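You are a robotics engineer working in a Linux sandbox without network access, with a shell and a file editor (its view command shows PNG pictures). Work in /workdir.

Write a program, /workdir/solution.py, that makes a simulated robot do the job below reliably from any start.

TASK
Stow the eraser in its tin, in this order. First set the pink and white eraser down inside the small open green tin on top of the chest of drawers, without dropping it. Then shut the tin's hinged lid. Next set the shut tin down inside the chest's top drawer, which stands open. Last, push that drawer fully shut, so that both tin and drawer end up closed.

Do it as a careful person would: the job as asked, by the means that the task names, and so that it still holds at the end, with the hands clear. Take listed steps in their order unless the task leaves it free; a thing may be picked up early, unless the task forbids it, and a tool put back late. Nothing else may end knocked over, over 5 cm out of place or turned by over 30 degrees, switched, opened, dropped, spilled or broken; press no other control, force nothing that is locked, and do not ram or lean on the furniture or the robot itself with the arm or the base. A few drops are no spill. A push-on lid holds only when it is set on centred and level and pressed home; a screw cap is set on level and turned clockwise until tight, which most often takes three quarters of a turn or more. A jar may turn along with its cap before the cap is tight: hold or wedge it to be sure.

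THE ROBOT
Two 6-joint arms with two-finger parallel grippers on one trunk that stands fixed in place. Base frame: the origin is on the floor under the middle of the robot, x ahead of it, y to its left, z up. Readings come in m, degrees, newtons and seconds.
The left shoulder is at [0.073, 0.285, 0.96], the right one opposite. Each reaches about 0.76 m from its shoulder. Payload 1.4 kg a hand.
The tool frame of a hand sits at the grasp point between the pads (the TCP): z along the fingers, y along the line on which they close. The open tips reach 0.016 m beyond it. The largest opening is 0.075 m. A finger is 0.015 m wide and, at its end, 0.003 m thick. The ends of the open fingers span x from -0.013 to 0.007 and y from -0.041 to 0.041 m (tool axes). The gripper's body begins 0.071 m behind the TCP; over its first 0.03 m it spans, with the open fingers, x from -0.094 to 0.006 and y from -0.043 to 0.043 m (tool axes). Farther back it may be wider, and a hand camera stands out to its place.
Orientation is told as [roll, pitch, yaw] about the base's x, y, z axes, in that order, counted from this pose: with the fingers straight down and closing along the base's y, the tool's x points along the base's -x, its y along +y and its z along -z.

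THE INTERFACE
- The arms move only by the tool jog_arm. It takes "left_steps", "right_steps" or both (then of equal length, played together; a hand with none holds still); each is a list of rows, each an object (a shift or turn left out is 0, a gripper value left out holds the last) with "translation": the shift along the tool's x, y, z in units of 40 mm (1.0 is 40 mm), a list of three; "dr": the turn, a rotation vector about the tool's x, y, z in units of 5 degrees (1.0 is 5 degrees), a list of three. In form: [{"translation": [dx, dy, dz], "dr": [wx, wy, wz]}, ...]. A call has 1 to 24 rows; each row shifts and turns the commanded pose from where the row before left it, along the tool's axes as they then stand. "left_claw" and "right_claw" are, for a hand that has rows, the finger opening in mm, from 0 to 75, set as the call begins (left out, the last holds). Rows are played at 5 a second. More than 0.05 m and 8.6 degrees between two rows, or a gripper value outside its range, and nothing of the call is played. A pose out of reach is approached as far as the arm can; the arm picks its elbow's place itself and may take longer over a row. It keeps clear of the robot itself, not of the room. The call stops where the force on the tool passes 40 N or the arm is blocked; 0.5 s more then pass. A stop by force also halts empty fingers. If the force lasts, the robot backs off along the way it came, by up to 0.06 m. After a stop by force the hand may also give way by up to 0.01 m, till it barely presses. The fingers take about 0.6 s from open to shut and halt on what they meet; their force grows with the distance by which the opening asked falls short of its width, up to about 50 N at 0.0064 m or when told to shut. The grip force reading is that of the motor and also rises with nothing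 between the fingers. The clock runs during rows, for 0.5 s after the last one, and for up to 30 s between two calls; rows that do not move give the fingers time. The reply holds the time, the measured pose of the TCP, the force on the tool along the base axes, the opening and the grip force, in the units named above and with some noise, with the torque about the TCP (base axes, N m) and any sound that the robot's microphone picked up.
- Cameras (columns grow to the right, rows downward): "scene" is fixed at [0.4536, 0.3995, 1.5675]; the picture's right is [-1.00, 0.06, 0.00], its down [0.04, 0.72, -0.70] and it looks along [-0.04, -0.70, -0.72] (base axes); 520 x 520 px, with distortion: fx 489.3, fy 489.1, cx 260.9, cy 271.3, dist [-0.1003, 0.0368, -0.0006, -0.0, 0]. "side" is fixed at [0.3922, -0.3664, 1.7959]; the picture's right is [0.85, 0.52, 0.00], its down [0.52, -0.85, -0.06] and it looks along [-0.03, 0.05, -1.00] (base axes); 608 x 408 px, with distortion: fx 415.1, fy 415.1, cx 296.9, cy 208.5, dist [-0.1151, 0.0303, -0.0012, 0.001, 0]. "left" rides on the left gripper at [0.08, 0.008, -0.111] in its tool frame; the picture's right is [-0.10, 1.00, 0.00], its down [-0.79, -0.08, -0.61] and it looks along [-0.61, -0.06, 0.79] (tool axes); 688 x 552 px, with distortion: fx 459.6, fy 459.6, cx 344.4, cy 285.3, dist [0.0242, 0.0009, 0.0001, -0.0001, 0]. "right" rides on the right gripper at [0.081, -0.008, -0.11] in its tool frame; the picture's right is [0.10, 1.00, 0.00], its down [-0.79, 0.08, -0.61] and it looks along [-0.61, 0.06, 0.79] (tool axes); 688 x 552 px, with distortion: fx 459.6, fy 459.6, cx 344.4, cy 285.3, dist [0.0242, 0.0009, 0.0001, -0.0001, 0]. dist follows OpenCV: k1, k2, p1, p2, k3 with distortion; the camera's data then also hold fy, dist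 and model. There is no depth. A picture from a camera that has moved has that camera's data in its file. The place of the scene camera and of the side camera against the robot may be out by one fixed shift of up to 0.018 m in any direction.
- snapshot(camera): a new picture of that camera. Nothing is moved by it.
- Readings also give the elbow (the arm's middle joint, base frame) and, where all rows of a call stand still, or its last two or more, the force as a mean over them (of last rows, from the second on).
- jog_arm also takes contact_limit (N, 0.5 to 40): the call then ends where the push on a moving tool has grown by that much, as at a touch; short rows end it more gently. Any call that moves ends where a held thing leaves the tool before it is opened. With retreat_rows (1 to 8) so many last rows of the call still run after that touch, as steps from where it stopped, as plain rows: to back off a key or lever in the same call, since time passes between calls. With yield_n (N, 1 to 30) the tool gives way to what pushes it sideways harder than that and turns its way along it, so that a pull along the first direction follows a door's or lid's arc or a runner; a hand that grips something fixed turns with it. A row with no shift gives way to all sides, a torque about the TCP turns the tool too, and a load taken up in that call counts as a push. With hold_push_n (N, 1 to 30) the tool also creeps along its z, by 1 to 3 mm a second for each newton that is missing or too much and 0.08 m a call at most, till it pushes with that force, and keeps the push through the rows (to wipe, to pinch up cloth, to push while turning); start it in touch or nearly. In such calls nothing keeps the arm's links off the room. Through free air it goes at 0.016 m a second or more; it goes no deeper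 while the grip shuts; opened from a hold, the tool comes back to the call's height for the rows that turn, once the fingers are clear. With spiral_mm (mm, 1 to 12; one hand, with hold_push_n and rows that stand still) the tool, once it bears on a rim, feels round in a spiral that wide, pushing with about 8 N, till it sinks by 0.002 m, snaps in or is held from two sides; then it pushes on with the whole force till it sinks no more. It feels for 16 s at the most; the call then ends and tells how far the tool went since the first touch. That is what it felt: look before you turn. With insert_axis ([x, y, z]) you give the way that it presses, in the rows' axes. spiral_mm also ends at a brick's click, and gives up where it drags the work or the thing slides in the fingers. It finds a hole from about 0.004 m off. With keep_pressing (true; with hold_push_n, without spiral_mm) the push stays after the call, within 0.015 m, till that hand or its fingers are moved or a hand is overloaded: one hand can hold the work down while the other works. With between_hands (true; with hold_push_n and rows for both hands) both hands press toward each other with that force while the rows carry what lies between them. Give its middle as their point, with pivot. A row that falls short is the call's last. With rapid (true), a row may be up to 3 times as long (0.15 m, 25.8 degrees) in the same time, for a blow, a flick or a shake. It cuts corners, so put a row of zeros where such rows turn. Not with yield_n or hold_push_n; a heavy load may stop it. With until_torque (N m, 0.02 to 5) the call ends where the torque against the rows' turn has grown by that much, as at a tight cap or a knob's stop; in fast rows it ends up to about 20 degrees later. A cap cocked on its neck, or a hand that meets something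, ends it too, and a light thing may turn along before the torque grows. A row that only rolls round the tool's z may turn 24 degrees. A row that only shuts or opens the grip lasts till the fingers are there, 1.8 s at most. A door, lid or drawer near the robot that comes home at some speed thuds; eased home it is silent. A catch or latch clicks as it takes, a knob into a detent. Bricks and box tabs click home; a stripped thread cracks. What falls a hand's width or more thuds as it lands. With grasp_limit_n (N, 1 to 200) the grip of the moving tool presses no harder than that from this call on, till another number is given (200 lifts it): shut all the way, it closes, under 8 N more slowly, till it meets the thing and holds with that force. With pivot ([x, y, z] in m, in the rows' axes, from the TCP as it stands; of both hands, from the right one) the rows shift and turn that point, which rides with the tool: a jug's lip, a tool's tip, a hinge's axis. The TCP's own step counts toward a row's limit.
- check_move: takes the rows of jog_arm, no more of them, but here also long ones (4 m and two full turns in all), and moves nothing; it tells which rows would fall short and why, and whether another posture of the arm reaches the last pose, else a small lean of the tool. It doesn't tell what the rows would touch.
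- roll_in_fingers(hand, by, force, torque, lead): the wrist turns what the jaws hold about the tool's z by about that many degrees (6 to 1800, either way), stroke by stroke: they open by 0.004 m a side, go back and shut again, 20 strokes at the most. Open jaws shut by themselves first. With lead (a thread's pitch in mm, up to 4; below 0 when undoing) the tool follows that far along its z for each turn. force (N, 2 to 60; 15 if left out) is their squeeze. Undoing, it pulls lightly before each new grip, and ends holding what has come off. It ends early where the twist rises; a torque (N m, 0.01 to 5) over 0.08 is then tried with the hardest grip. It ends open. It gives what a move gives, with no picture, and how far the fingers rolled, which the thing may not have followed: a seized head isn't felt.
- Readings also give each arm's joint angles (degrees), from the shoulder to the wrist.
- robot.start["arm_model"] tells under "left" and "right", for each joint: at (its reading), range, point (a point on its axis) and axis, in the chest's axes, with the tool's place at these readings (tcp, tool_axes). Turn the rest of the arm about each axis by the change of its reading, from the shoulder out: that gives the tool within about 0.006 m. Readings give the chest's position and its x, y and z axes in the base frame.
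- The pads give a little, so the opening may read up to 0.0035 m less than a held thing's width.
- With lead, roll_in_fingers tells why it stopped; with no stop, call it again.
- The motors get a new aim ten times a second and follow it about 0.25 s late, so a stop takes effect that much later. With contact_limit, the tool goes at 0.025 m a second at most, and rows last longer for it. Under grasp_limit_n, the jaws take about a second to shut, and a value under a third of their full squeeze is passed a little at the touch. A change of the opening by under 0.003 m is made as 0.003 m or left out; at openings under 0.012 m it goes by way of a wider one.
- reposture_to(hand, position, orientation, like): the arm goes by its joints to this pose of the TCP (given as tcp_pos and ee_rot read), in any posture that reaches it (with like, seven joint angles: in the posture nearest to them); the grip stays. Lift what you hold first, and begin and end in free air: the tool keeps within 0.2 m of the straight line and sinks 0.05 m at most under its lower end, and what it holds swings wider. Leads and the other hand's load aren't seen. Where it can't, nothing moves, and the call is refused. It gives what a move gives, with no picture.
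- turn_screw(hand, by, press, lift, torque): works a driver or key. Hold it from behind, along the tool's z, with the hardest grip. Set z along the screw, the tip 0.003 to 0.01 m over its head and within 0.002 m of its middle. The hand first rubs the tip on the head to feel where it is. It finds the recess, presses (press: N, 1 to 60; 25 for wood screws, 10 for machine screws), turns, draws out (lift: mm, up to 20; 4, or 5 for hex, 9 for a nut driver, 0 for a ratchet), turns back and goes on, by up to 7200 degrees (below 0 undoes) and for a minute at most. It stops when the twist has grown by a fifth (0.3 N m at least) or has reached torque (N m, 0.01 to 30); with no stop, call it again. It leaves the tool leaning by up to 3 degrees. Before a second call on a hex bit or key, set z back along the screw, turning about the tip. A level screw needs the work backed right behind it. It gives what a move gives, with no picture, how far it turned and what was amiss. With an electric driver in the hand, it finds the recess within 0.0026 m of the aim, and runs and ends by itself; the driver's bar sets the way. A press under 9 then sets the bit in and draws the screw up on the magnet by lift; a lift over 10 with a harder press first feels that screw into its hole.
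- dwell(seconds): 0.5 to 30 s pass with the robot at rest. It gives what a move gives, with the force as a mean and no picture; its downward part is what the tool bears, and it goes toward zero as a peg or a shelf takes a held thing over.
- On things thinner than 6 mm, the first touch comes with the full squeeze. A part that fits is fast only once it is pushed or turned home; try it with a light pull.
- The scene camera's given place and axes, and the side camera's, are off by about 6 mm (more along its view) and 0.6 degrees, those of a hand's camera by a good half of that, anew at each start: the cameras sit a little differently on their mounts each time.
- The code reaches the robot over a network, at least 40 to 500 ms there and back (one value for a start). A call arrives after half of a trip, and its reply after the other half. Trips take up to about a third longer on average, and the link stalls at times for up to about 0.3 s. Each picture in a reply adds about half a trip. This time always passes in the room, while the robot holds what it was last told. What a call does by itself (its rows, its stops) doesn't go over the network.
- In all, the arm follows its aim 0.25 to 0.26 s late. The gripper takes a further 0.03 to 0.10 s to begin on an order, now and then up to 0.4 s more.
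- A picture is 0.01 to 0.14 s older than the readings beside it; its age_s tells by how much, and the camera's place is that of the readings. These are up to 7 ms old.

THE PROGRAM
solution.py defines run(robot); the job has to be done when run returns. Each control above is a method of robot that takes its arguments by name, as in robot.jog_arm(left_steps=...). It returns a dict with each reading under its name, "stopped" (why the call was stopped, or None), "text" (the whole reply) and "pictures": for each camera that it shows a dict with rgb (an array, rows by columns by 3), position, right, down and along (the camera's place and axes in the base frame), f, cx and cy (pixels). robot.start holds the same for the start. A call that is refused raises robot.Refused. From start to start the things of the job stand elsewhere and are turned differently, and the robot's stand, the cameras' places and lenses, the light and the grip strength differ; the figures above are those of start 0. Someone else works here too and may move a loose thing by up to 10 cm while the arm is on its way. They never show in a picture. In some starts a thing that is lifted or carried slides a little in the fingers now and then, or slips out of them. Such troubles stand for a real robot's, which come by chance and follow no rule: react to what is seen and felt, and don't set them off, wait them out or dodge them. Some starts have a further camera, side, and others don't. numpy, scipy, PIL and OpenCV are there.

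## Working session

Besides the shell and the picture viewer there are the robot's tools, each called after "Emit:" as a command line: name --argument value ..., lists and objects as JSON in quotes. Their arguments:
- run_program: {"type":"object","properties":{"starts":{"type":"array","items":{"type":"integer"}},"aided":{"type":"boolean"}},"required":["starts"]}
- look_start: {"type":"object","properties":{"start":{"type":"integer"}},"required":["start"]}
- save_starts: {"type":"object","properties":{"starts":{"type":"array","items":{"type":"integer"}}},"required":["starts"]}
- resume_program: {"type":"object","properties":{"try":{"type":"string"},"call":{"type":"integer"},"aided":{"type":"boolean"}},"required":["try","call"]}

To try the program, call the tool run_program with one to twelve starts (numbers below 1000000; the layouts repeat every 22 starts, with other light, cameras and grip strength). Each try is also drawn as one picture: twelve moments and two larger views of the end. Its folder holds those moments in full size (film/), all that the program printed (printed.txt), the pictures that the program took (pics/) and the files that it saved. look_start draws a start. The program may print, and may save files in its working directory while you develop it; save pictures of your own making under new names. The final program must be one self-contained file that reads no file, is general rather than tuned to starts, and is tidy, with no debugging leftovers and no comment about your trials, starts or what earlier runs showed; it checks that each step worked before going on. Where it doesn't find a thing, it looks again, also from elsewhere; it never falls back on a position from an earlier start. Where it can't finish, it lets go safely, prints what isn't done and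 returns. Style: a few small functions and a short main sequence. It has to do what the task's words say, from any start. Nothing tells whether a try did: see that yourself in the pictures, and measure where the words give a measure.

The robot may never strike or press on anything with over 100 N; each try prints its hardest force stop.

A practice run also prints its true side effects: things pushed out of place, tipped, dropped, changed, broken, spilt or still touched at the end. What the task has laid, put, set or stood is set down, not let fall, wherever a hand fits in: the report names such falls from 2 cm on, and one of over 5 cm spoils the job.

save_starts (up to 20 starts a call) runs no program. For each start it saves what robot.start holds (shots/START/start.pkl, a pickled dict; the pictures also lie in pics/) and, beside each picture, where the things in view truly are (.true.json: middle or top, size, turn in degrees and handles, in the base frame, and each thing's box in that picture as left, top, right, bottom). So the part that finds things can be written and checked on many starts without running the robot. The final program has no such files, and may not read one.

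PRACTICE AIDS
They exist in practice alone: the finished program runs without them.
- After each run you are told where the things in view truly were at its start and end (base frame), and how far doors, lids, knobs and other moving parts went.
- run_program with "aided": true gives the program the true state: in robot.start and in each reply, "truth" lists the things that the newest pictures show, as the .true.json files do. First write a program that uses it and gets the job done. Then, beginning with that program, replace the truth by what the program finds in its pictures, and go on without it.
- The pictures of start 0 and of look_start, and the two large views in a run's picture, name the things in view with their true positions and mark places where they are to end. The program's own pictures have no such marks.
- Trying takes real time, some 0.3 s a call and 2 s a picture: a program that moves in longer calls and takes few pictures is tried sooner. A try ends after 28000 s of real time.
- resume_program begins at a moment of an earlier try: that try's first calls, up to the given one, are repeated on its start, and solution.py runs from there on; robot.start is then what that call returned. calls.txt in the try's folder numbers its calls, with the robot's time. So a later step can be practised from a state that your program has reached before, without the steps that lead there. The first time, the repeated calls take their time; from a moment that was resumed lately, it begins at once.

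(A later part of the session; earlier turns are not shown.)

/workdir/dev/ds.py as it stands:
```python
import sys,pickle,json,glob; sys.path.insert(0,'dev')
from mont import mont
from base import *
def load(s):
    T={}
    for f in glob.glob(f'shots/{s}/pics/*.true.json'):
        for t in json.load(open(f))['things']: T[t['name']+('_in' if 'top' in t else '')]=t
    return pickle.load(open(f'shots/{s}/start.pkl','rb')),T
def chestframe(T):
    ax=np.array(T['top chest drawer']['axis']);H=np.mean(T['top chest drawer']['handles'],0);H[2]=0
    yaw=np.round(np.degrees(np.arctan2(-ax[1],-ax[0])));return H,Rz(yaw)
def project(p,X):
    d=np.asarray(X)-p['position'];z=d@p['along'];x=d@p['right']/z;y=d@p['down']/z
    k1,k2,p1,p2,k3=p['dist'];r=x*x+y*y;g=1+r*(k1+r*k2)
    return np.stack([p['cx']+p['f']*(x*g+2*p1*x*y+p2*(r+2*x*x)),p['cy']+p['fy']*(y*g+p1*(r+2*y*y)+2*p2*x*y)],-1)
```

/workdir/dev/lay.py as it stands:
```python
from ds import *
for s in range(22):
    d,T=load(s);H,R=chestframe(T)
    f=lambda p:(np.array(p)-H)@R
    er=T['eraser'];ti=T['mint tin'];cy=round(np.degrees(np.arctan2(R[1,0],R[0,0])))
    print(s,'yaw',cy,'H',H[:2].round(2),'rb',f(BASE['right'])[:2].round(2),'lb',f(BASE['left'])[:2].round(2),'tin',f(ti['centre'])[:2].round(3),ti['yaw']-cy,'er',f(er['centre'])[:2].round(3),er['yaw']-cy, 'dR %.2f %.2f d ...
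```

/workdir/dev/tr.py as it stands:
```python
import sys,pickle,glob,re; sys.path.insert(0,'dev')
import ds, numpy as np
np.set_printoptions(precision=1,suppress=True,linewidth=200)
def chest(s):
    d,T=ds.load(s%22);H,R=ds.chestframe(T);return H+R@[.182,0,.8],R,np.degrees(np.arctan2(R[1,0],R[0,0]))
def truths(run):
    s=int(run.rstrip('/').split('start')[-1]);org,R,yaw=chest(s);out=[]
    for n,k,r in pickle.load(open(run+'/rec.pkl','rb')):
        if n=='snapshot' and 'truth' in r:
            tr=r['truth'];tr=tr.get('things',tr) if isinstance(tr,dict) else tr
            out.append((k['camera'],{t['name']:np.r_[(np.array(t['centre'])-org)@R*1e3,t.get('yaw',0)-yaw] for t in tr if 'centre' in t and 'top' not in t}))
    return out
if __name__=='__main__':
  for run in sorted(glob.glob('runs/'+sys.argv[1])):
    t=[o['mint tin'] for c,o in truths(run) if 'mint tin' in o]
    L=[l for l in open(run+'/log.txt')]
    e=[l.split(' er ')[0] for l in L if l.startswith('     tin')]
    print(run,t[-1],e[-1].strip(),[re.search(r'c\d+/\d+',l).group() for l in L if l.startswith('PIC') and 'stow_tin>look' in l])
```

```bash
cd /workdir; cp dev/sol.py solution.py; cp -r src dev/src_024; python -c "import solution; print(solution.run)"; python dev/lay.py | cut -c1-200; grep -n "open(\|import\|print" solution.py
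```

```text
<function run at 0x7f729a0f6d40>
0 yaw -45 H [ 0.34 -0.1 ] rb [-0.05 -0.34] lb [-0.48  0.08] tin [ 0.379 -0.193] 49.0 er [ 0.399 -0.353] 158.0 dR 0.45 0.45 dL 0.90 0.98 d 0.161 0.17
1 yaw 0 H [ 0.31 -0.03] rb [-0.25 -0.27] lb [-0.25  0.33] tin [ 0.227 -0.21 ] 166.0 er [ 0.316 -0.315] -56.0 dR 0.48 0.56 dL 0.72 0.86 d 0.138 0.17
2 yaw -45 H [ 0.34 -0.17] rb [-0.1  -0.29] lb [-0.53  0.13] tin [ 0.336 -0.205] 26.0 er [ 0.403 -0.359] 216.0 dR 0.45 0.51 dL 0.93 1.05 d 0.168 0.17
3 yaw -45 H [ 0.41 -0.03] rb [-0.05 -0.44] lb [-0.48 -0.02] tin [ 0.259 -0.2  ] 186.0 er [ 0.32  -0.323] 125.0 dR 0.39 0.39 dL 0.76 0.85 d 0.137 0.17
4 yaw -45 H [ 0.41 -0.1 ] rb [-0.1  -0.39] lb [-0.53  0.03] tin [ 0.356 -0.115] 5.0 er [ 0.31 -0.23] 61.0 dR 0.53 0.44 dL 0.89 0.88 d 0.124 0.17
5 yaw -45 H [ 0.27 -0.17] rb [-0.05 -0.24] lb [-0.48  0.18] tin [ 0.213 -0.26 ] 115.0 er [ 0.363 -0.354] -37.0 dR 0.27 0.43 dL 0.82 1.00 d 0.177 0.17
6 yaw -45 H [ 0.41 -0.17] rb [-0.15 -0.34] lb [-0.58  0.08] tin [ 0.318 -0.199] 174.0 er [ 0.302 -0.377] 29.0 dR 0.49 0.45 dL 0.94 0.99 d 0.178 0.17
7 yaw 0 H [ 0.31 -0.03] rb [-0.25 -0.27] lb [-0.25  0.33] tin [ 0.211 -0.202] -3.0 er [ 0.315 -0.298] -126.0 dR 0.46 0.56 dL 0.70 0.84 d 0.142 0.17
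8 yaw 0 H [ 0.31 -0.03] rb [-0.25 -0.27] lb [-0.25  0.33] tin [ 0.227 -0.113] 163.0 er [ 0.233 -0.227] 49.0 dR 0.50 0.48 dL 0.65 0.73 d 0.114 0.17
9 yaw -45 H [ 0.34 -0.1 ] rb [-0.05 -0.34] lb [-0.48  0.08] tin [ 0.249 -0.143] -71.0 er [ 0.34  -0.373] -55.0 dR 0.36 0.39 dL 0.76 0.93 d 0.247 0.17
10 yaw 0 H [ 0.31 -0.03] rb [-0.25 -0.27] lb [-0.25  0.33] tin [ 0.242 -0.171] 10.0 er [ 0.219 -0.349] 107.0 dR 0.50 0.47 dL 0.70 0.82 d 0.179 0.17
11 yaw -45 H [ 0.34 -0.17] rb [-0.1  -0.29] lb [-0.53  0.13] tin [ 0.334 -0.121] 209.0 er [ 0.286 -0.366] -102.0 dR 0.47 0.39 dL 0.90 0.95 d 0.249 0.17
12 yaw -45 H [ 0.41 -0.17] rb [-0.15 -0.34] lb [-0.58  0.08] tin [ 0.294 -0.141] -33.0 er [ 0.388 -0.19 ] 113.0 dR 0.49 0.56 dL 0.90 1.00 d 0.106 0.17
13 yaw -45 H [ 0.34 -0.24] rb [-0.15 -0.24] lb [-0.58  0.18] tin [ 0.344 -0.187] 130.0 er [ 0.248 -0.24 ] 88.0 dR 0.50 0.40 dL 0.99 0.93 d 0.110 0.17
14 yaw 45 H [0.38 0.05] rb [-0.48 -0.02] lb [-0.05  0.4 ] tin [ 0.37  -0.151] 23.0 er [ 0.334 -0.323] -56.0 dR 0.86 0.86 dL 0.69 0.82 d 0.176 0.17
15 yaw 0 H [ 0.31 -0.03] rb [-0.25 -0.27] lb [-0.25  0.33] tin [ 0.213 -0.154] 163.0 er [ 0.216 -0.349] 88.0 dR 0.47 0.47 dL 0.67 0.82 d 0.195 0.17
16 yaw -45 H [ 0.34 -0.1 ] rb [-0.05 -0.34] lb [-0.48  0.08] tin [ 0.318 -0.156] 109.0 er [ 0.407 -0.263] 10.0 dR 0.41 0.46 dL 0.83 0.95 d 0.140 0.17
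17 yaw 0 H [ 0.31 -0.03] rb [-0.25 -0.27] lb [-0.25  0.33] tin [ 0.239 -0.126] 10.0 er [ 0.228 -0.363] 107.0 dR 0.51 0.48 dL 0.67 0.84 d 0.237 0.17
18 yaw -45 H [ 0.34 -0.17] rb [-0.1  -0.29] lb [-0.53  0.13] tin [ 0.251 -0.19 ] -63.0 er [ 0.212 -0.297] 120.0 dR 0.37 0.31 dL 0.84 0.85 d 0.115 0.17
19 yaw -45 H [ 0.34 -0.1 ] rb [-0.05 -0.34] lb [-0.48  0.08] tin [ 0.266 -0.183] -68.0 er [ 0.413 -0.29 ] 65.0 dR 0.35 0.47 dL 0.79 0.96 d 0.181 0.17
20 yaw -45 H [ 0.41 -0.24] rb [-0.2  -0.29] lb [-0.63  0.13] tin [ 0.29  -0.178] 94.0 er [ 0.249 -0.336] -51.0 dR 0.50 0.45 dL 0.97 0.99 d 0.163 0.17
21 yaw 45 H [ 0.45 -0.02] rb [-0.48  0.08] lb [-0.05  0.5 ] tin [ 0.239 -0.188] 9.0 er [ 0.306 -0.255] 10.0 dR 0.76 0.85 dL 0.75 0.84 d 0.095 0.17
5:import functools
6:import itertools
7:import math
9:import cv2
10:import numpy as np
11:from scipy.fft import irfft2, rfft2
12:from scipy.spatial.transform import Rotation
1345:            print("Trying again:", trouble)
1364:            print("Not done:", ", ".join(words for _, words in STEPS[index:]))
1366:    print("Done: the eraser is in the shut tin, and the tin in the shut drawer.")
```

Emit:
run_program --starts '[232,233,234,235,236,237,238,239,240,241,242,243]'

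```text
start 232: the program ran to its end; ended at 186 s after 87 calls; force stops 0; side effects: none; picture: runs/023_start232/film.png
truly, at the start (base frame, m): eraser middle [0.547, -0.576, 0.806], turned 68.0 degrees; mint tin top [0.515, -0.475, 0.802], turned -68.0 degrees; mint tin lid middle [0.55, -0.468, 0.849], turned to 105.0 degrees (shut 0.0, open 105.0); mint tin middle [0.515, -0.475, 0.813], turned -78.0 degrees; top chest drawer inside top [0.571, -0.33, 0.653], turned -135.0 degrees; top chest drawer middle [0.528, -0.288, 0.679], slid to 0.17 (shut 0.0, open 0.343)
truly, at the end (base frame, m): eraser middle [0.473, -0.513, 0.663], turned 44.0 degrees; mint tin lid middle [0.471, -0.513, 0.683], turned to -0.0 degrees (shut 0.0, open 105.0); mint tin middle [0.471, -0.513, 0.666], turned -135.0 degrees; top chest drawer middle [0.649, -0.408, 0.679], slid to -0.0 (shut 0.0, open 0.343); face towel middle [0.707, -0.367, 0.803], its own corners [[0.912, -0.362, 0.803], [0.711, -0.171, 0.806], [0.51, -0.371, 0.803], [0.716, -0.562, 0.803]], 100% lying open; wash bowl middle [0.82, -0.134, 0.83], turned 135.0 degrees; hairbrush middle [0.827, -0.318, 0.673], turned -135.0 degrees; stapler middle [0.693, -0.622, 0.816], turned 145.0 degrees; second chest drawer middle [0.648, -0.408, 0.515], slid to 0.0 (shut 0.0, open 0.343); stapler arm middle [0.692, -0.621, 0.841], turned to -0.0 degrees (shut 0.0, open 9.0)
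truly, parts that move: mint tin lid turns from 0 (shut) to 105 (open) degrees: 105 at the start, -0 to 105 on the way, -0 at the end; top chest drawer slides from 0 (shut) to 343 (open) mm: 170 at the start, 0 to 170 on the way, -0 at the end; stapler arm turns from 0 (shut) to 9 (open) degrees: -0 at the start, -0 to -0 on the way, -0 at the end; second chest drawer slides from 0 (shut) to 343 (open) mm: 0 at the start, 0 to 0 on the way, 0 at the end; third chest drawer slides from 0 (shut) to 343 (open) mm: 0 at the start, 0 to 0 on the way, 0 at the end
Done: the eraser is in the shut tin, and the tin in the shut drawer.

start 233: the program ran to its end; ended at 201 s after 94 calls; force stops 0; side effects: none; picture: runs/023_start233/film.png
truly, at the start (base frame, m): eraser middle [0.342, -0.583, 0.806], turned 43.0 degrees; mint tin top [0.448, -0.613, 0.802], turned 95.0 degrees; mint tin lid middle [0.412, -0.61, 0.849], turned to 105.0 degrees (shut 0.0, open 105.0); mint tin middle [0.448, -0.613, 0.813], turned 85.0 degrees; top chest drawer inside top [0.5, -0.401, 0.653], turned -135.0 degrees; top chest drawer middle [0.458, -0.359, 0.679], slid to 0.17 (shut 0.0, open 0.343); face towel middle [0.636, -0.438, 0.803], its own corners [[0.841, -0.433, 0.803], [0.64, -0.241, 0.806], [0.44, -0.441, 0.803], [0.646, -0.633, 0.803]], 100% lying open; stapler middle [0.622, -0.693, 0.816], turned 145.0 degrees; hairbrush middle [0.635, -0.267, 0.673], turned -135.0 degrees; stapler arm middle [0.621, -0.692, 0.841], turned to -0.0 degrees (shut 0.0, open 9.0)
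truly, at the end (base frame, m): eraser middle [0.467, -0.516, 0.663], turned -134.0 degrees; mint tin lid middle [0.467, -0.515, 0.683], turned to -0.0 degrees (shut 0.0, open 105.0); mint tin middle [0.467, -0.515, 0.666], turned -135.0 degrees; top chest drawer middle [0.578, -0.479, 0.679], slid to -0.0 (shut 0.0, open 0.343); face towel middle [0.636, -0.438, 0.803], its own corners [[0.841, -0.433, 0.803], [0.64, -0.241, 0.806], [0.44, -0.441, 0.803], [0.646, -0.633, 0.803]], 100% lying open; wash bowl middle [0.75, -0.205, 0.83], turned 135.0 degrees; hairbrush middle [0.756, -0.388, 0.673], turned -135.0 degrees; stapler middle [0.622, -0.693, 0.816], turned 145.0 degrees; second chest drawer middle [0.577, -0.478, 0.515], slid to 0.0 (shut 0.0, open 0.343); stapler arm middle [0.621, -0.692, 0.841], turned to -0.0 degrees (shut 0.0, open 9.0)
truly, parts that move: mint tin lid turns from 0 (shut) to 105 (open) degrees: 105 at the start, -0 to 105 on the way, -0 at the end; top chest drawer slides from 0 (shut) to 343 (open) mm: 170 at the start, 0 to 170 on the way, -0 at the end; stapler arm turns from 0 (shut) to 9 (open) degrees: -0 at the start, -0 to -0 on the way, -0 at the end; second chest drawer slides from 0 (shut) to 343 (open) mm: 0 at the start, 0 to 0 on the way, 0 at the end; third chest drawer slides from 0 (shut) to 343 (open) mm: 0 at the start, 0 to 0 on the way, 0 at the end
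Done: the eraser is in the shut tin, and the tin in the shut drawer.

start 234: the program ran to its end; ended at 43 s after 34 calls; force stops 0; side effects: none; picture: runs/023_start234/film.png
truly, at the start (base frame, m): eraser middle [0.844, 0.062, 0.806], turned -11.0 degrees; mint tin top [0.747, 0.209, 0.802], turned 78.0 degrees; mint tin lid middle [0.714, 0.222, 0.849], turned to 105.0 degrees (shut 0.0, open 105.0); mint tin middle [0.747, 0.209, 0.813], turned 68.0 degrees; top chest drawer inside top [0.542, 0.217, 0.653], turned -45.0 degrees; top chest drawer middle [0.5, 0.175, 0.679], slid to 0.17 (shut 0.0, open 0.343); wash bowl middle [0.346, 0.467, 0.83], turned -135.0 degrees; face towel middle [0.579, 0.354, 0.803], its own corners [[0.575, 0.559, 0.803], [0.383, 0.358, 0.806], [0.583, 0.157, 0.803], [0.774, 0.363, 0.803]], 100% lying open; hairbrush middle [0.409, 0.352, 0.673], turned -45.0 degrees; paint box middle [0.537, 0.608, 0.808], turned -45.0 degrees; sponge middle [0.385, 0.734, 1.066]
truly, at the end (base frame, m): eraser middle [0.844, 0.062, 0.806], turned -11.0 degrees; mint tin top [0.747, 0.209, 0.802], turned 78.0 degrees; mint tin lid middle [0.714, 0.222, 0.849], turned to 105.0 degrees (shut 0.0, open 105.0); mint tin middle [0.747, 0.209, 0.813], turned 68.0 degrees; top chest drawer inside top [0.542, 0.217, 0.653], turned -45.0 degrees; top chest drawer middle [0.5, 0.175, 0.679], slid to 0.17 (shut 0.0, open 0.343); face towel middle [0.579, 0.354, 0.803], its own corners [[0.575, 0.559, 0.803], [0.383, 0.358, 0.806], [0.583, 0.157, 0.803], [0.774, 0.363, 0.803]], 100% lying open
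truly, parts that move: mint tin lid turns from 0 (shut) to 105 (open) degrees: 105 at the start, 105 to 105 on the way, 105 at the end; top chest drawer slides from 0 (shut) to 343 (open) mm: 170 at the start, 170 to 170 on the way, 170 at the end; stapler arm turns from 0 (shut) to 9 (open) degrees: -0 at the start, -0 to -0 on the way, -0 at the end; second chest drawer slides from 0 (shut) to 343 (open) mm: 0 at the start, 0 to 0 on the way, 0 at the end
Trying again: the arm finds no way to grip the eraser
Trying again: the arm finds no way to grip the eraser
Trying again: the arm finds no way to grip the eraser
Trying again: the arm finds no way to grip the eraser
Trying again: the arm finds no way to grip the eraser
Trying again: the arm finds no way to grip the eraser
Trying again: the arm finds no way to grip the eraser
Trying again: the arm finds no way to grip the eraser
Not done: set the eraser down in the tin, shut the lid, set the tin down in the drawer, push the drawer shut

start 235: the program ran to its end; ended at 233 s after 137 calls; force stops 0; side effects: none; picture: runs/023_start235/film.png
truly, at the start (base frame, m): eraser middle [0.522, -0.379, 0.806], turned 88.0 degrees; mint tin top [0.519, -0.184, 0.802], turned 173.0 degrees; mint tin lid middle [0.508, -0.219, 0.849], turned to 105.0 degrees (shut 0.0, open 105.0); mint tin middle [0.519, -0.184, 0.813], turned 163.0 degrees; top chest drawer inside top [0.537, -0.03, 0.653], turned -90.0 degrees; top chest drawer middle [0.477, -0.03, 0.679], slid to 0.17 (shut 0.0, open 0.343); wash bowl middle [0.575, 0.285, 0.83], turned 180.0 degrees; hairbrush middle [0.538, 0.16, 0.673], turned -90.0 degrees; face towel middle [0.66, 0.04, 0.803], its own corners [[0.801, 0.188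, 0.803], [0.524, 0.182, 0.806], [0.523, -0.101, 0.803], [0.804, -0.091, 0.803]], 100% lying open
truly, at the end (base frame, m): eraser middle [0.601, -0.131, 0.663], turned 93.0 degrees; mint tin lid middle [0.6, -0.13, 0.683], turned to -0.0 degrees (shut 0.0, open 105.0); mint tin middle [0.6, -0.13, 0.666], turned -89.0 degrees; top chest drawer middle [0.647, -0.03, 0.679], slid to -0.0 (shut 0.0, open 0.343); face towel middle [0.66, 0.04, 0.803], its own corners [[0.801, 0.188, 0.803], [0.524, 0.182, 0.806], [0.523, -0.101, 0.803], [0.804, -0.091, 0.803]], 100% lying open; wash bowl middle [0.575, 0.285, 0.83], turned 180.0 degrees; hairbrush middle [0.709, 0.16, 0.673], turned -90.0 degrees; stapler middle [0.83, -0.15, 0.816], turned -170.0 degrees; second chest drawer middle [0.647, -0.03, 0.515], slid to 0.0 (shut 0.0, open 0.343); stapler arm middle [0.829, -0.151, 0.841], turned to -0.0 degrees (shut 0.0, open 9.0); paint box middle [0.81, 0.25, 0.808], turned -90.0 degrees
truly, parts that move: mint tin lid turns from 0 (shut) to 105 (open) degrees: 105 at the start, -0 to 105 on the way, -0 at the end; top chest drawer slides from 0 (shut) to 343 (open) mm: 170 at the start, 0 to 170 on the way, -0 at the end; stapler arm turns from 0 (shut) to 9 (open) degrees: -0 at the start, -0 to -0 on the way, -0 at the end; second chest drawer slides from 0 (shut) to 343 (open) mm: 0 at the start, 0 to 0 on the way, 0 at the end
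Done: the eraser is in the shut tin, and the tin in the shut drawer.

start 236: the program ran to its end; ended at 171 s after 84 calls; force stops 0; side effects: none; picture: runs/023_start236/film.png
truly, at the start (base frame, m): eraser middle [0.438, -0.57, 0.806], turned -35.0 degrees; mint tin top [0.451, -0.431, 0.802], turned 74.0 degrees; mint tin lid middle [0.419, -0.416, 0.849], turned to 105.0 degrees (shut 0.0, open 105.0); mint tin middle [0.451, -0.431, 0.813], turned 64.0 degrees; top chest drawer inside top [0.5, -0.26, 0.653], turned -135.0 degrees; top chest drawer middle [0.458, -0.217, 0.679], slid to 0.17 (shut 0.0, open 0.343); mug middle [0.502, -0.672, 0.847], turned 165.0 degrees
truly, at the end (base frame, m): eraser middle [0.475, -0.368, 0.663], turned -130.0 degrees; mint tin top [0.477, -0.369, 0.654], turned 56.0 degrees; mint tin lid middle [0.477, -0.369, 0.683], turned to -0.0 degrees (shut 0.0, open 105.0); mint tin middle [0.477, -0.369, 0.666], turned 46.0 degrees; top chest drawer middle [0.578, -0.337, 0.679], slid to -0.0 (shut 0.0, open 0.343); face towel middle [0.636, -0.296, 0.803], its own corners [[0.841, -0.292, 0.803], [0.64, -0.1, 0.806], [0.44, -0.3, 0.803], [0.646, -0.491, 0.803]], 100% lying open; wash bowl middle [0.75, -0.064, 0.83], turned 135.0 degrees; hairbrush middle [0.756, -0.247, 0.673], turned -135.0 degrees; second chest drawer middle [0.577, -0.337, 0.515], slid to 0.0 (shut 0.0, open 0.343); stapler middle [0.622, -0.552, 0.816], turned 145.0 degrees; stapler arm middle [0.621, -0.551, 0.841], turned to -0.0 degrees (shut 0.0, open 9.0)
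truly, parts that move: mint tin lid turns from 0 (shut) to 105 (open) degrees: 105 at the start, -0 to 105 on the way, -0 at the end; top chest drawer slides from 0 (shut) to 343 (open) mm: 170 at the start, 0 to 170 on the way, -0 at the end; stapler arm turns from 0 (shut) to 9 (open) degrees: -0 at the start, -0 to -0 on the way, -0 at the end; second chest drawer slides from 0 (shut) to 343 (open) mm: 0 at the start, 0 to 0 on the way, 0 at the end
Done: the eraser is in the shut tin, and the tin in the shut drawer.

start 237: the program ran to its end; ended at 166 s after 92 calls; force stops 0; side effects: none; picture: runs/023_start237/film.png
truly, at the start (base frame, m): eraser middle [0.534, -0.393, 0.806], turned 107.0 degrees; mint tin top [0.545, -0.156, 0.802], turned 20.0 degrees; mint tin lid middle [0.539, -0.12, 0.849], turned to 105.0 degrees (shut 0.0, open 105.0); mint tin middle [0.545, -0.156, 0.813], turned 10.0 degrees; top chest drawer inside top [0.537, -0.03, 0.653], turned -90.0 degrees; top chest drawer middle [0.477, -0.03, 0.679], slid to 0.17 (shut 0.0, open 0.343); wash bowl middle [0.575, 0.285, 0.83], turned -180.0 degrees
truly, at the end (base frame, m): eraser middle [0.597, -0.132, 0.663], turned -91.0 degrees; mint tin lid middle [0.598, -0.131, 0.683], turned to -0.0 degrees (shut 0.0, open 105.0); mint tin middle [0.598, -0.131, 0.666], turned 90.0 degrees; top chest drawer middle [0.647, -0.03, 0.679], slid to -0.0 (shut 0.0, open 0.343); face towel middle [0.66, 0.041, 0.803], its own corners [[0.801, 0.189, 0.803], [0.523, 0.182, 0.806], [0.523, -0.101, 0.803], [0.804, -0.091, 0.803]], 100% lying open; wash bowl middle [0.575, 0.285, 0.83], turned -180.0 degrees; hairbrush middle [0.709, 0.16, 0.673], turned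 -90.0 degrees; stapler middle [0.83, -0.15, 0.816], turned -170.0 degrees; second chest drawer middle [0.647, -0.03, 0.515], slid to 0.0 (shut 0.0, open 0.343); stapler arm middle [0.829, -0.15, 0.841], turned to -0.0 degrees (shut 0.0, open 9.0)
truly, parts that move: mint tin lid turns from 0 (shut) to 105 (open) degrees: 105 at the start, -0 to 105 on the way, -0 at the end; top chest drawer slides from 0 (shut) to 343 (open) mm: 170 at the start, 0 to 170 on the way, -0 at the end; stapler arm turns from 0 (shut) to 9 (open) degrees: -0 at the start, -0 to -0 on the way, -0 at the end; second chest drawer slides from 0 (shut) to 343 (open) mm: 0 at the start, 0 to 0 on the way, 0 at the end; third chest drawer slides from 0 (shut) to 343 (open) mm: 0 at the start, 0 to 0 on the way, 0 at the end
Done: the eraser is in the shut tin, and the tin in the shut drawer.

start 238: the program ran to its end; ended at 217 s after 90 calls; force stops 0; side effects: none; picture: runs/023_start238/film.png
truly, at the start (base frame, m): eraser middle [0.276, -0.527, 0.806], turned 75.0 degrees; mint tin top [0.38, -0.479, 0.802], turned -98.0 degrees; mint tin lid middle [0.415, -0.491, 0.849], turned to 105.0 degrees (shut 0.0, open 105.0); mint tin middle [0.38, -0.479, 0.813], turned -108.0 degrees; top chest drawer inside top [0.5, -0.33, 0.653], turned -135.0 degrees; top chest drawer middle [0.458, -0.288, 0.679], slid to 0.17 (shut 0.0, open 0.343); mug middle [0.502, -0.742, 0.847], turned 165.0 degrees
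truly, at the end (base frame, m): eraser middle [0.506, -0.405, 0.663], turned 45.0 degrees; mint tin lid middle [0.507, -0.404, 0.683], turned to -0.0 degrees (shut 0.0, open 105.0); mint tin middle [0.507, -0.404, 0.666], turned 45.0 degrees; top chest drawer middle [0.578, -0.408, 0.679], slid to -0.0 (shut 0.0, open 0.343); face towel middle [0.636, -0.367, 0.803], its own corners [[0.841, -0.362, 0.803], [0.64, -0.171, 0.806], [0.44, -0.371, 0.803], [0.646, -0.562, 0.803]], 100% lying open; wash bowl middle [0.75, -0.134, 0.83], turned 135.0 degrees; hairbrush middle [0.756, -0.318, 0.673], turned -135.0 degrees; stapler middle [0.622, -0.622, 0.816], turned 145.0 degrees; second chest drawer middle [0.577, -0.408, 0.515], slid to 0.0 (shut 0.0, open 0.343); stapler arm middle [0.621, -0.621, 0.841], turned to -0.0 degrees (shut 0.0, open 9.0)
truly, parts that move: mint tin lid turns from 0 (shut) to 105 (open) degrees: 105 at the start, -0 to 105 on the way, -0 at the end; top chest drawer slides from 0 (shut) to 343 (open) mm: 170 at the start, 0 to 170 on the way, -0 at the end; stapler arm turns from 0 (shut) to 9 (open) degrees: -0 at the start, -0 to -0 on the way, -0 at the end; second chest drawer slides from 0 (shut) to 343 (open) mm: 0 at the start, 0 to 0 on the way, 0 at the end; third chest drawer slides from 0 (shut) to 343 (open) mm: 0 at the start, 0 to 0 on the way, 0 at the end
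Done: the eraser is in the shut tin, and the tin in the shut drawer.

start 239: the program ran to its end; ended at 194 s after 83 calls; force stops 0; side effects: none; picture: runs/023_start239/film.png
truly, at the start (base frame, m): eraser middle [0.423, -0.593, 0.806], turned 20.0 degrees; mint tin top [0.395, -0.414, 0.802], turned -103.0 degrees; mint tin lid middle [0.429, -0.427, 0.849], turned to 105.0 degrees (shut 0.0, open 105.0); mint tin middle [0.395, -0.414, 0.813], turned -113.0 degrees; top chest drawer inside top [0.5, -0.26, 0.653], turned -135.0 degrees; top chest drawer middle [0.458, -0.217, 0.679], slid to 0.17 (shut 0.0, open 0.343); mug middle [0.502, -0.672, 0.847], turned 165.0 degrees
truly, at the end (base frame, m): eraser middle [0.466, -0.372, 0.663], turned 46.0 degrees; mint tin lid middle [0.467, -0.371, 0.683], turned to -0.0 degrees (shut 0.0, open 105.0); mint tin middle [0.467, -0.371, 0.666], turned -134.0 degrees; top chest drawer middle [0.578, -0.337, 0.679], slid to -0.0 (shut 0.0, open 0.343); face towel middle [0.636, -0.296, 0.803], its own corners [[0.841, -0.292, 0.803], [0.64, -0.1, 0.806], [0.44, -0.3, 0.803], [0.646, -0.491, 0.803]], 100% lying open; wash bowl middle [0.75, -0.064, 0.83], turned 135.0 degrees; hairbrush middle [0.756, -0.247, 0.673], turned -135.0 degrees; stapler middle [0.622, -0.552, 0.816], turned 145.0 degrees; second chest drawer middle [0.577, -0.337, 0.515], slid to 0.0 (shut 0.0, open 0.343); stapler arm middle [0.621, -0.551, 0.841], turned to -0.0 degrees (shut 0.0, open 9.0)
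truly, parts that move: mint tin lid turns from 0 (shut) to 105 (open) degrees: 105 at the start, -0 to 105 on the way, -0 at the end; top chest drawer slides from 0 (shut) to 343 (open) mm: 170 at the start, 0 to 170 on the way, -0 at the end; stapler arm turns from 0 (shut) to 9 (open) degrees: -0 at the start, -0 to -0 on the way, -0 at the end; second chest drawer slides from 0 (shut) to 343 (open) mm: 0 at the start, 0 to 0 on the way, 0 at the end; third chest drawer slides from 0 (shut) to 343 (open) mm: 0 at the start, 0 to 0 on the way, 0 at the end
Done: the eraser is in the shut tin, and the tin in the shut drawer.

start 240: the program ran to its end; ended at 203 s after 98 calls; force stops 0; side effects: none; picture: runs/023_start240/film.png
truly, at the start (base frame, m): eraser middle [0.346, -0.651, 0.806], turned -96.0 degrees; mint tin top [0.486, -0.568, 0.802], turned 59.0 degrees; mint tin lid middle [0.459, -0.544, 0.849], turned to 105.0 degrees (shut 0.0, open 105.0); mint tin middle [0.486, -0.568, 0.813], turned 49.0 degrees; top chest drawer inside top [0.571, -0.401, 0.653], turned -135.0 degrees; top chest drawer middle [0.528, -0.359, 0.679], slid to 0.17 (shut 0.0, open 0.343)
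truly, at the end (base frame, m): eraser middle [0.54, -0.514, 0.663], turned -135.0 degrees; mint tin lid middle [0.54, -0.514, 0.683], turned to -0.0 degrees (shut 0.0, open 105.0); mint tin middle [0.54, -0.514, 0.666], turned 45.0 degrees; top chest drawer middle [0.649, -0.479, 0.679], slid to -0.0 (shut 0.0, open 0.343); face towel middle [0.707, -0.438, 0.803], its own corners [[0.912, -0.433, 0.803], [0.711, -0.241, 0.806], [0.51, -0.441, 0.803], [0.716, -0.633, 0.803]], 100% lying open; wash bowl middle [0.82, -0.205, 0.83], turned 135.0 degrees; hairbrush middle [0.827, -0.388, 0.673], turned -135.0 degrees; stapler middle [0.693, -0.693, 0.816], turned 145.0 degrees; second chest drawer middle [0.648, -0.478, 0.515], slid to 0.0 (shut 0.0, open 0.343); stapler arm middle [0.692, -0.692, 0.841], turned to -0.0 degrees (shut 0.0, open 9.0)
truly, parts that move: mint tin lid turns from 0 (shut) to 105 (open) degrees: 105 at the start, -0 to 105 on the way, -0 at the end; top chest drawer slides from 0 (shut) to 343 (open) mm: 170 at the start, 0 to 170 on the way, -0 at the end; stapler arm turns from 0 (shut) to 9 (open) degrees: -0 at the start, -0 to -0 on the way, -0 at the end; second chest drawer slides from 0 (shut) to 343 (open) mm: 0 at the start, 0 to 0 on the way, 0 at the end; third chest drawer slides from 0 (shut) to 343 (open) mm: 0 at the start, 0 to 0 on the way, 0 at the end
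Trying again: the arm fell short of its aim
Done: the eraser is in the shut tin, and the tin in the shut drawer.

start 241: the program ran to its end; ended at 52 s after 34 calls; force stops 0; side effects: none; picture: runs/023_start241/film.png
truly, at the start (base frame, m): eraser middle [0.847, 0.019, 0.806], turned 55.0 degrees; mint tin top [0.752, 0.019, 0.802], turned 64.0 degrees; mint tin lid middle [0.723, 0.041, 0.849], turned to 105.0 degrees (shut 0.0, open 105.0); mint tin middle [0.752, 0.019, 0.813], turned 54.0 degrees; top chest drawer inside top [0.613, 0.146, 0.653], turned -45.0 degrees; top chest drawer middle [0.571, 0.104, 0.679], slid to 0.17 (shut 0.0, open 0.343); wash bowl middle [0.417, 0.396, 0.83], turned -135.0 degrees; hairbrush middle [0.479, 0.282, 0.673], turned -45.0 degrees; face towel middle [0.65, 0.283, 0.803], its own corners [[0.645, 0.488, 0.803], [0.453, 0.287, 0.806], [0.653, 0.086, 0.803], [0.845, 0.292, 0.803]], 100% lying open
truly, at the end (base frame, m): eraser middle [0.847, 0.019, 0.806], turned 55.0 degrees; mint tin top [0.752, 0.019, 0.802], turned 64.0 degrees; mint tin lid middle [0.723, 0.041, 0.849], turned to 105.0 degrees (shut 0.0, open 105.0); mint tin middle [0.752, 0.019, 0.813], turned 54.0 degrees; top chest drawer inside top [0.613, 0.146, 0.653], turned -45.0 degrees; top chest drawer middle [0.571, 0.104, 0.679], slid to 0.17 (shut 0.0, open 0.343); face towel middle [0.65, 0.283, 0.803], its own corners [[0.645, 0.488, 0.803], [0.453, 0.287, 0.806], [0.653, 0.086, 0.803], [0.845, 0.292, 0.803]], 100% lying open; hairbrush middle [0.479, 0.282, 0.673], turned -45.0 degrees; wash bowl middle [0.417, 0.396, 0.83], turned -135.0 degrees
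truly, parts that move: mint tin lid turns from 0 (shut) to 105 (open) degrees: 105 at the start, 105 to 105 on the way, 105 at the end; top chest drawer slides from 0 (shut) to 343 (open) mm: 170 at the start, 170 to 170 on the way, 170 at the end; stapler arm turns from 0 (shut) to 9 (open) degrees: -0 at the start, -0 to -0 on the way, -0 at the end; second chest drawer slides from 0 (shut) to 343 (open) mm: 0 at the start, 0 to 0 on the way, 0 at the end
Trying again: the arm finds no way to grip the eraser
Trying again: the arm finds no way to grip the eraser
Trying again: the arm finds no way to grip the eraser
Trying again: the arm finds no way to grip the eraser
Trying again: the arm finds no way to grip the eraser
Trying again: the arm finds no way to grip the eraser
Trying again: the arm finds no way to grip the eraser
Trying again: the arm finds no way to grip the eraser
Not done: set the eraser down in the tin, shut the lid, set the tin down in the drawer, push the drawer shut

start 242: the program ran to its end; ended at 181 s after 91 calls; force stops 0; side effects: none; picture: runs/023_start242/film.png
truly, at the start (base frame, m): eraser middle [0.369, -0.628, 0.806], turned 113.0 degrees; mint tin top [0.468, -0.501, 0.802], turned 14.0 degrees; mint tin lid middle [0.465, -0.465, 0.849], turned to 105.0 degrees (shut 0.0, open 105.0); mint tin middle [0.468, -0.501, 0.813], turned 4.0 degrees; top chest drawer inside top [0.5, -0.26, 0.653], turned -135.0 degrees; top chest drawer middle [0.458, -0.217, 0.679], slid to 0.17 (shut 0.0, open 0.343); face towel middle [0.636, -0.296, 0.803], its own corners [[0.841, -0.292, 0.803], [0.64, -0.1, 0.806], [0.44, -0.3, 0.803], [0.646, -0.491, 0.803]], 100% lying open
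truly, at the end (base frame, m): eraser middle [0.475, -0.373, 0.663], turned -137.0 degrees; mint tin top [0.474, -0.373, 0.654], turned 55.0 degrees; mint tin lid middle [0.474, -0.373, 0.683], turned to -0.0 degrees (shut 0.0, open 105.0); mint tin middle [0.474, -0.373, 0.666], turned 45.0 degrees; top chest drawer middle [0.578, -0.337, 0.679], slid to -0.0 (shut 0.0, open 0.343); face towel middle [0.636, -0.296, 0.803], its own corners [[0.841, -0.292, 0.803], [0.64, -0.1, 0.806], [0.44, -0.3, 0.803], [0.646, -0.491, 0.803]], 100% lying open; wash bowl middle [0.75, -0.064, 0.83], turned 135.0 degrees; hairbrush middle [0.756, -0.247, 0.673], turned -135.0 degrees; stapler middle [0.622, -0.552, 0.816], turned 145.0 degrees; second chest drawer middle [0.577, -0.337, 0.515], slid to 0.0 (shut 0.0, open 0.343); stapler arm middle [0.621, -0.551, 0.841], turned to -0.0 degrees (shut 0.0, open 9.0)
truly, parts that move: mint tin lid turns from 0 (shut) to 105 (open) degrees: 105 at the start, -0 to 105 on the way, -0 at the end; top chest drawer slides from 0 (shut) to 343 (open) mm: 170 at the start, 0 to 170 on the way, -0 at the end; stapler arm turns from 0 (shut) to 9 (open) degrees: -0 at the start, -0 to -0 on the way, -0 at the end; second chest drawer slides from 0 (shut) to 343 (open) mm: 0 at the start, 0 to 0 on the way, 0 at the end; third chest drawer slides from 0 (shut) to 343 (open) mm: 0 at the start, 0 to 0 on the way, 0 at the end
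Done: the eraser is in the shut tin, and the tin in the shut drawer.

start 243: the program ran to its end; ended at 268 s after 124 calls; force stops 0; side effects: none; picture: runs/023_start243/film.png
truly, at the start (base frame, m): eraser middle [0.622, -0.345, 0.806], turned -56.0 degrees; mint tin top [0.533, -0.24, 0.802], turned 176.0 degrees; mint tin lid middle [0.524, -0.275, 0.849], turned to 105.0 degrees (shut 0.0, open 105.0); mint tin middle [0.533, -0.24, 0.813], turned 166.0 degrees; top chest drawer inside top [0.537, -0.03, 0.653], turned -90.0 degrees; top chest drawer middle [0.477, -0.03, 0.679], slid to 0.17 (shut 0.0, open 0.343); face towel middle [0.66, 0.04, 0.803], its own corners [[0.801, 0.188, 0.803], [0.524, 0.182, 0.806], [0.523, -0.101, 0.803], [0.804, -0.091, 0.803]], 100% lying open; hairbrush middle [0.538, 0.16, 0.673], turned -90.0 degrees; wash bowl middle [0.575, 0.285, 0.83], turned 180.0 degrees
truly, at the end (base frame, m): eraser middle [0.601, -0.131, 0.663], turned -92.0 degrees; mint tin top [0.599, -0.127, 0.654], turned 100.0 degrees; mint tin lid middle [0.599, -0.127, 0.683], turned to -0.0 degrees (shut 0.0, open 105.0); mint tin middle [0.599, -0.127, 0.666], turned 90.0 degrees; top chest drawer middle [0.647, -0.03, 0.679], slid to -0.0 (shut 0.0, open 0.343); face towel middle [0.66, 0.04, 0.803], its own corners [[0.801, 0.188, 0.803], [0.524, 0.182, 0.806], [0.523, -0.101, 0.803], [0.804, -0.091, 0.803]], 100% lying open; wash bowl middle [0.575, 0.285, 0.83], turned 180.0 degrees; hairbrush middle [0.709, 0.16, 0.673], turned -90.0 degrees; second chest drawer middle [0.647, -0.03, 0.515], slid to 0.0 (shut 0.0, open 0.343); stapler middle [0.83, -0.15, 0.816], turned -170.0 degrees; stapler arm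 middle [0.829, -0.151, 0.841], turned to -0.0 degrees (shut 0.0, open 9.0); paint box middle [0.81, 0.25, 0.808], turned -90.0 degrees
truly, parts that move: mint tin lid turns from 0 (shut) to 105 (open) degrees: 105 at the start, -0 to 105 on the way, -0 at the end; top chest drawer slides from 0 (shut) to 343 (open) mm: 170 at the start, 0 to 170 on the way, -0 at the end; stapler arm turns from 0 (shut) to 9 (open) degrees: -0 at the start, -0 to -0 on the way, -0 at the end; second chest drawer slides from 0 (shut) to 343 (open) mm: 0 at the start, 0 to 0 on the way, 0 at the end
Trying again: the eraser is not where it was
Trying again: the fingers missed the eraser
Trying again: the fingers missed the eraser
Done: the eraser is in the shut tin, and the tin in the shut drawer.
```

```bash
cd /workdir; cat dev/replay.py; cat dev/hook.py; ls runs/023_start243 runs/023_start243/pics | head -40; head -c 1500 runs/023_start243/calls.txt
```

```text
import sys,pickle,glob,time; sys.path.insert(0,'dev')
from tr import *
from sol import *
src=open('dev/hook.py').read(); exec(src[src.index('def _draw'):src.index('_upd =')])
class Rb:
    def __init__(s,d):s.start=d
def replay(run,verbose=False,out=None):
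    s=int(run.split('start')[-1]);org,R,yaw=chest(s);rec=pickle.load(open(run+'/rec.pkl','rb'));st=rec[0][2];S=Scene()
    pics=[Picture(c,st['pictures'][c]) for c in('scene','side') if c in st['pictures']]
    cf=run+'/chest.pkl'
    try:c=pickle.load(open(cf,'rb'))
    except OSError:c=find_chest(pics[0],pics[0].frame)[1];pickle.dump(c,open(cf,'wb'))
    S.reset('chest',c,[.02,.03,0,0,0,2,.02])
    for p in pics:S.update(p)
    A=S.arm=Arm(Rb(st),'left' if yaw>10 else 'right');n=len(pics);looks=0;E=[];CASES=[];t0=time.time()
    for name,k,r in rec[1:]:
        if name=='snapshot':
            if k['camera']!=A.hand and (A.claw==0 or S.held):continue
            p=Picture(k['camera'],r['pictures'][k['camera']]);n+=1;looks+=k['camera']==A.hand
            if S.held=='eraser' and S.tool()[2,3]<.035:continue
            S.debug={};S.fit={};S.costs=0;CASES.append(dict(n=n,cam=k['camera'],data=r['pictures'][k['camera']],truth=r['truth'],trusted={'tin'} if looks<=2 else set(),state=_state(S)));S.update(p,{'tin'} if looks<=2 else set());CASES[-1]['after']=S.mean.copy()
            tr=r['truth'];tr=tr.get('things',tr) if isinstance(tr,dict) else tr
            T={t['name']:np.r_[(np.array(t['centre'])-org)@R,t.get('yaw',0)-yaw] for t in tr if 'centre' in t and 'top' not in t};o=''
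            for a,b in(('tin','mint tin'),('eraser','eraser')):
                if a in S.seen and b in T:
                    F=S.tool()@DOWN@S.frame(a) if S.held==a else S.frame(a);e=(carry(F,bulk(a,S[a])[0][1].centre)-T[b][:3])*1e3
                    o+=f' {a[0]}{"H" if S.held==a else ""}{e} {wrap(unpose(F)[5]-T[b][3],180):.1f}';E.append(np.abs(e).max())
            if verbose:print(n,k['camera'][:2],'seen',''.join(sorted(x[0] for x in S.seen)),'st',''.join(sorted(x[0] for x in S.steady)),S.costs,' '.join(f'{n[0]}{v[1]}/{v[0]}' for n,v in S.fit.items()),' '.join(f'{n[0]}{v:.2f}' for n,v in S.scores.items() if n in TRACKED),o,'lid %.0f'%S['tin'][6])
            if out:cv2.imwrite(f'{run}/o{n:02d}.jpg',_draw(S,p))
        elif name=='jog_arm' and A.hand+'_steps' in k:
            A.read(r);claw=k[A.hand+'_claw'];A.claw=claw
            if 'grasp_limit_n' in k and A.width>.015:S.take('eraser' if A.width<.035 else 'tin')
            elif S.held and (claw>0 or A.width<.01):S.leave(DRAWER_FLOOR if S.tool()[2,3]<-.05 else 0.002*(claw>0))
            elif claw==0 and not S.held and A.width<.01 and S.tool()[2,3]<.055 and S['tin'][6]>50 and 'grasp_limit_n' not in k and np.linalg.norm(S.tool()[:2,3]-S['tin'][:2])<.03:
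                S.reset('tin',np.r_[S['tin'][:6],0],[.003,.003,0,0,0,3,10]);S.shut_away.add('eraser')
    pickle.dump(CASES,open(run+'/cases.pkl','wb'))
    print(run,'n',n,'err med %.1f max %.1f'%(np.median(E),max(E)),'dq',S['joints'][:6],'%.1fs/pic'%((time.time()-t0)/n),flush=True)
if __name__=='__main__':
    for run in sorted(glob.glob('runs/'+sys.argv[1])):replay(run,'v' in sys.argv[2:],'o' in sys.argv[2:])


# ======== DEV HOOKS
import pickle as _pk, time as _t, traceback as _tb, sys as _sys
np.set_printoptions(precision=1, suppress=True, linewidth=220)
_NOSIDE = np.random.default_rng().random() < 0.4
_F = open('log.txt', 'w'); _N = [0]; _J = [None]; _REC = []; _TR = {}; _CASES = []
_pi = Picture.__init__
def _pinit(self, c, d): _pi(self, c, d); self._data = d
Picture.__init__ = _pinit
def _log(*a): print(*a, file=_F, flush=True)
def _where(): return '>'.join(f.name for f in _tb.extract_stack()[:-2] if f.filename == _tb.extract_stack()[-1].filename and not f.name.startswith('_') and f.name not in ('run', '<module>', 'see_through', 'move', 'travel', 'approach', 'slide'))
def _draw(S, p, z=1):
    im = np.clip(p.rgb[..., ::-1] * 1.4 * (0.7 + 0.3 * p.clear[..., None]), 0, 255).astype(np.uint8)
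    names = [n for n in SHAPES if n in S.known and not (n == S.held and p.camera in ROW)]; F = S.frames(p, S.mean, names)
    for n in names:
        for f, (_, b) in zip(F[n], parts(n, S[n])):
            L = carry(f, b.points)
            if L[:, 2].min() > .03: cv2.polylines(im, [cv2.convexHull(np.int32(p.pixels(L) * 8))], True, (255, 255, 0) if n in TRACKED else (255, 0, 255), 1, cv2.LINE_AA, 3)
    for n, (part, pts, inw, found) in getattr(S, 'debug', {}).items():
        for b in found: cv2.circle(im, tuple(np.int32(b * 8)), 8, (0, 0, 255), -1, cv2.LINE_AA, 3)
    return im
def _fmt(v): return '[%.1f %.1f %.1f|%.1f %.1f %.1f|%.1f]' % (*(v[:3] * 1e3), *v[3:])
def _state(S):
    import copy; A = S.arm
    return copy.deepcopy(dict(mean=S.mean, cov=S.cov, known=S.known, shut_away=S.shut_away, held=S.held, arm=A and dict(hand=A.hand, q=A.q, width=A.width, mount=A.mount)))
_mk = Scene.marks
def _marks(self, p, name, *a):
    r = _mk(self, p, name, *a); self.__dict__.setdefault('debug', {})[name] = r; return r
Scene.marks = _marks
_ft = Scene.fit
def _fit(self, *a):
    r = _ft(self, *a); self.__dict__.setdefault('fits', {}).update({n: (len(self.debug.get(n, [[]])[0]), int(v)) for n, v in r[2].items()}); return r
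Scene.fit = _fit
_sv = Scene.solve
def _solve(self, *a):
    r = _sv(self, *a); self.costs = (self.costs + [int(r[0])])[-2 ** 4:] if len(a[0]) or not self.costs else [int(r[0])]; return r
Scene.solve = _solve
_upd = Scene.update
def _update(self, p, *a, **k):
    self.debug = {}; self.fits = {}; self.costs = []; t = _t.time(); st = _state(self); r = _upd(self, p, *a, **k); _N[0] += 1
    _CASES.append(dict(n=_N[0], cam=p.camera, data=p._data, truth=_TR.get(id(p._data)), trusted=a[0] if a else set(), state=st, after=self.mean.copy()))
    cv2.imwrite('o%02d.jpg' % _N[0], _draw(self, p))
    _log('PIC', _N[0], p.camera, _where(), '%.1fs' % (_t.time() - t), 'seen', ''.join(sorted(x[0] for x in self.seen)), 'steady', ''.join(sorted(x[0] for x in self.steady)), min(self.costs or [0]), ' '.join(f'{n[0]}{v[1]}/{v[0]}' for n, v in self.fits.items()))
    _log('     tin', _fmt(self['tin']), 'er', _fmt(self['eraser']), 'open %.4f' % self['chest'][6], 'dq', self['joints'][:6], 'mt', self['mount'][:3] * 1e3, 'vw', self['view'][:3] * 1e3)
    return r
Scene.update = _update
_fol = Arm.follow
def _follow(self, w, *a, **k):
    r = _fol(self, w, *a, **k); S = _J[0].scene
    if len(w) and S.arm is self:
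        C = inv(S.frame('chest')); e = (C @ self.tool)[:3, 3] - (C @ links(self.hand, w[-1])[-1])[:3, 3]; T = S.tool()
        _log('MOV', _where(), 't%.0f' % self.clock, 'STOP' if r else 'ok', 'at', T[:3, 3] * 1e3, unpose(T @ DOWN)[3:], 'err', e * 1e3, 'F', C[:3, :3] @ self.force, 'w %.1f' % (self.width * 1e3), 'q', self.q.round(), 'b', self.bias)
    return r
Arm.follow = _follow
_rd = Arm.read
def _read(self, r):
    _rd(self, r); self.clock = r['clock']; self.force = np.array(r[self.hand + '_ft_force'])
    if r.get('stopped'): _log('   STOPPED', r['stopped'])
    for l in r.get('text', '').split('\n'):
        if any(k in l.lower() for k in ('sound', 'heard', 'click', 'thud', 'short')): _log('   TEXT', l[:200])
Arm.read = _read
_gr = Arm.grip
def _grip(self, *a, **k):
    c = self.claw; r = _gr(self, *a, **k)
    if c != self.claw: _log('GRIP', _where(), '%.1f' % self.claw, 'w %.1f' % (self.width * 1e3))
    return r
Arm.grip = _grip
_fc = find_chest
def find_chest(pics, yaws):
    t = _t.time(); r = _fc(pics, yaws); S = _J[0].scene
    _log('CHEST', [p.camera for p in pics], _fmt(r * [1, 1, 1, 1, 1, 1, 1e3]), 'diff', _fmt((r - S['chest']) * [1, 1, 1, 1, 1, 1, 1e3]), '%.1fs' % (_t.time() - t))
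    return r
_ji = Job.__init__
def _jinit(self, robot): _J[0] = self; _ji(self, robot)
Job.__init__ = _jinit
class _Robot:
    def __init__(s, r):
        s._r = r; s.start = dict(r.start); s.Refused = r.Refused; _REC.append(('start', {}, r.start))
        if _NOSIDE: s.start['pictures'] = {k: v for k, v in r.start['pictures'].items() if k != 'side'}
    def __getattr__(s, n):
        def f(**k):
            r = getattr(s._r, n)(**k); _REC.append((n, k, r)); S = _J[0].scene
            if n == 'snapshot': _TR[id(r['pictures'][k['camera']])] = r.get('truth')
            if n == 'snapshot' and 'truth' in r and 'chest' in S.known:
                tr = r['truth']; tr = tr.get('things', tr) if isinstance(tr, dict) else tr
                _log('  TRUE', *[f"{t['name']}: {t.get('centre')} yaw {t.get('yaw')} tilt {t.get('tilt')};" if 'now' not in t else f"{t['name']}: {t['now']};" for t in tr if 'top' not in t and 'towel' not in t['name']])
            return r
        return f
_run = run
def run(robot):
    try: _run(_Robot(robot))
    except Exception: _log(_tb.format_exc()); print(_tb.format_exc()[-600:])
    finally: _pk.dump(_CASES, open('cases.pkl', 'wb'))
runs/023_start243:
calls.txt
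film
film.png
pics
printed.txt
solution.py

runs/023_start243/pics:
000_left.json
000_left.png
000_right.json
000_right.png
000_scene.json
000_scene.png
000_side.json
000_side.png
001_scene.json
001_scene.png
002_side.json
002_side.png
006_right.json
006_right.png
007_scene.json
007_scene.png
008_side.json
008_side.png
011_right.json
011_right.png
012_scene.json
012_scene.png
013_side.json
013_side.png
016_right.json
016_right.png
018_right.json
018_right.png
021_right.json
021_right.png
022_scene.json
1 5.3 s snapshot
2 6.5 s snapshot
3 10.4 s jog_arm
4 14.8 s jog_arm
5 15.1 s snapshot
6 15.6 s snapshot
7 16.5 s snapshot
8 21.0 s jog_arm
9 21.3 s snapshot
10 21.8 s snapshot
11 22.7 s snapshot
12 28.9 s jog_arm
13 29.2 s snapshot
14 33.3 s jog_arm
15 33.6 s snapshot
16 36.7 s jog_arm
17 37.0 s snapshot
18 37.9 s snapshot
19 38.8 s snapshot
20 42.4 s jog_arm
21 46.5 s jog_arm
22 46.8 s snapshot
23 49.8 s jog_arm
24 50.1 s snapshot
25 50.9 s snapshot
26 51.9 s snapshot
27 53.7 s jog_arm
28 54.0 s snapshot
29 54.9 s snapshot
30 58.0 s jog_arm
31 62.6 s jog_arm
32 63.0 s snapshot
33 65.9 s jog_arm
34 70.0 s jog_arm
35 70.3 s snapshot
36 72.7 s jog_arm
37 73.0 s snapshot
38 75.8 s jog_arm
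39 77.0 s jog_arm
40 81.7 s jog_arm
41 84.2 s jog_arm
42 85.7 s jog_arm
43 86.0 s snapshot
44 86.9 s snapshot
45 90.1 s jog_arm
46 90.4 s snapshot
47 94.6 s jog_arm
48 94.9 s snapshot
49 98.0 s jog_arm
50 98.3 s snapshot
51 101.6 s jog_arm
52 103.2 s jog_arm
53 107.8 s jog_arm
54 110.3 s jog_arm
55 112.1 s jog_arm
56 112.4 s snapshot
57 113.3 s snapshot
58 116.7 s jog_arm
59 117.0 s snapshot
60 121.3 s jog_arm
61 121.6 s snapshot
62 124.0 s jog_arm
63 124.3 s snapshot
64 127.2 s jog_arm
65 128.8 s jog_arm
66 132.4 s jog_arm
67 134.1 s jog_arm
68 134.4 s snapshot
69 139.2 s jog_arm
70 139.5 s snapshot
71 142.6 s jog_arm
72 142.9 s snapshot
73 145.7 s jog_arm
74 148.3 s jog_arm
75 150.4 s jog_arm
76 152.6 s jog_arm
77 153.0 s snapshot
78 156.2 s jog_arm
79 158.4 s jog_arm
80 158.8 s snapshot
81 1
```

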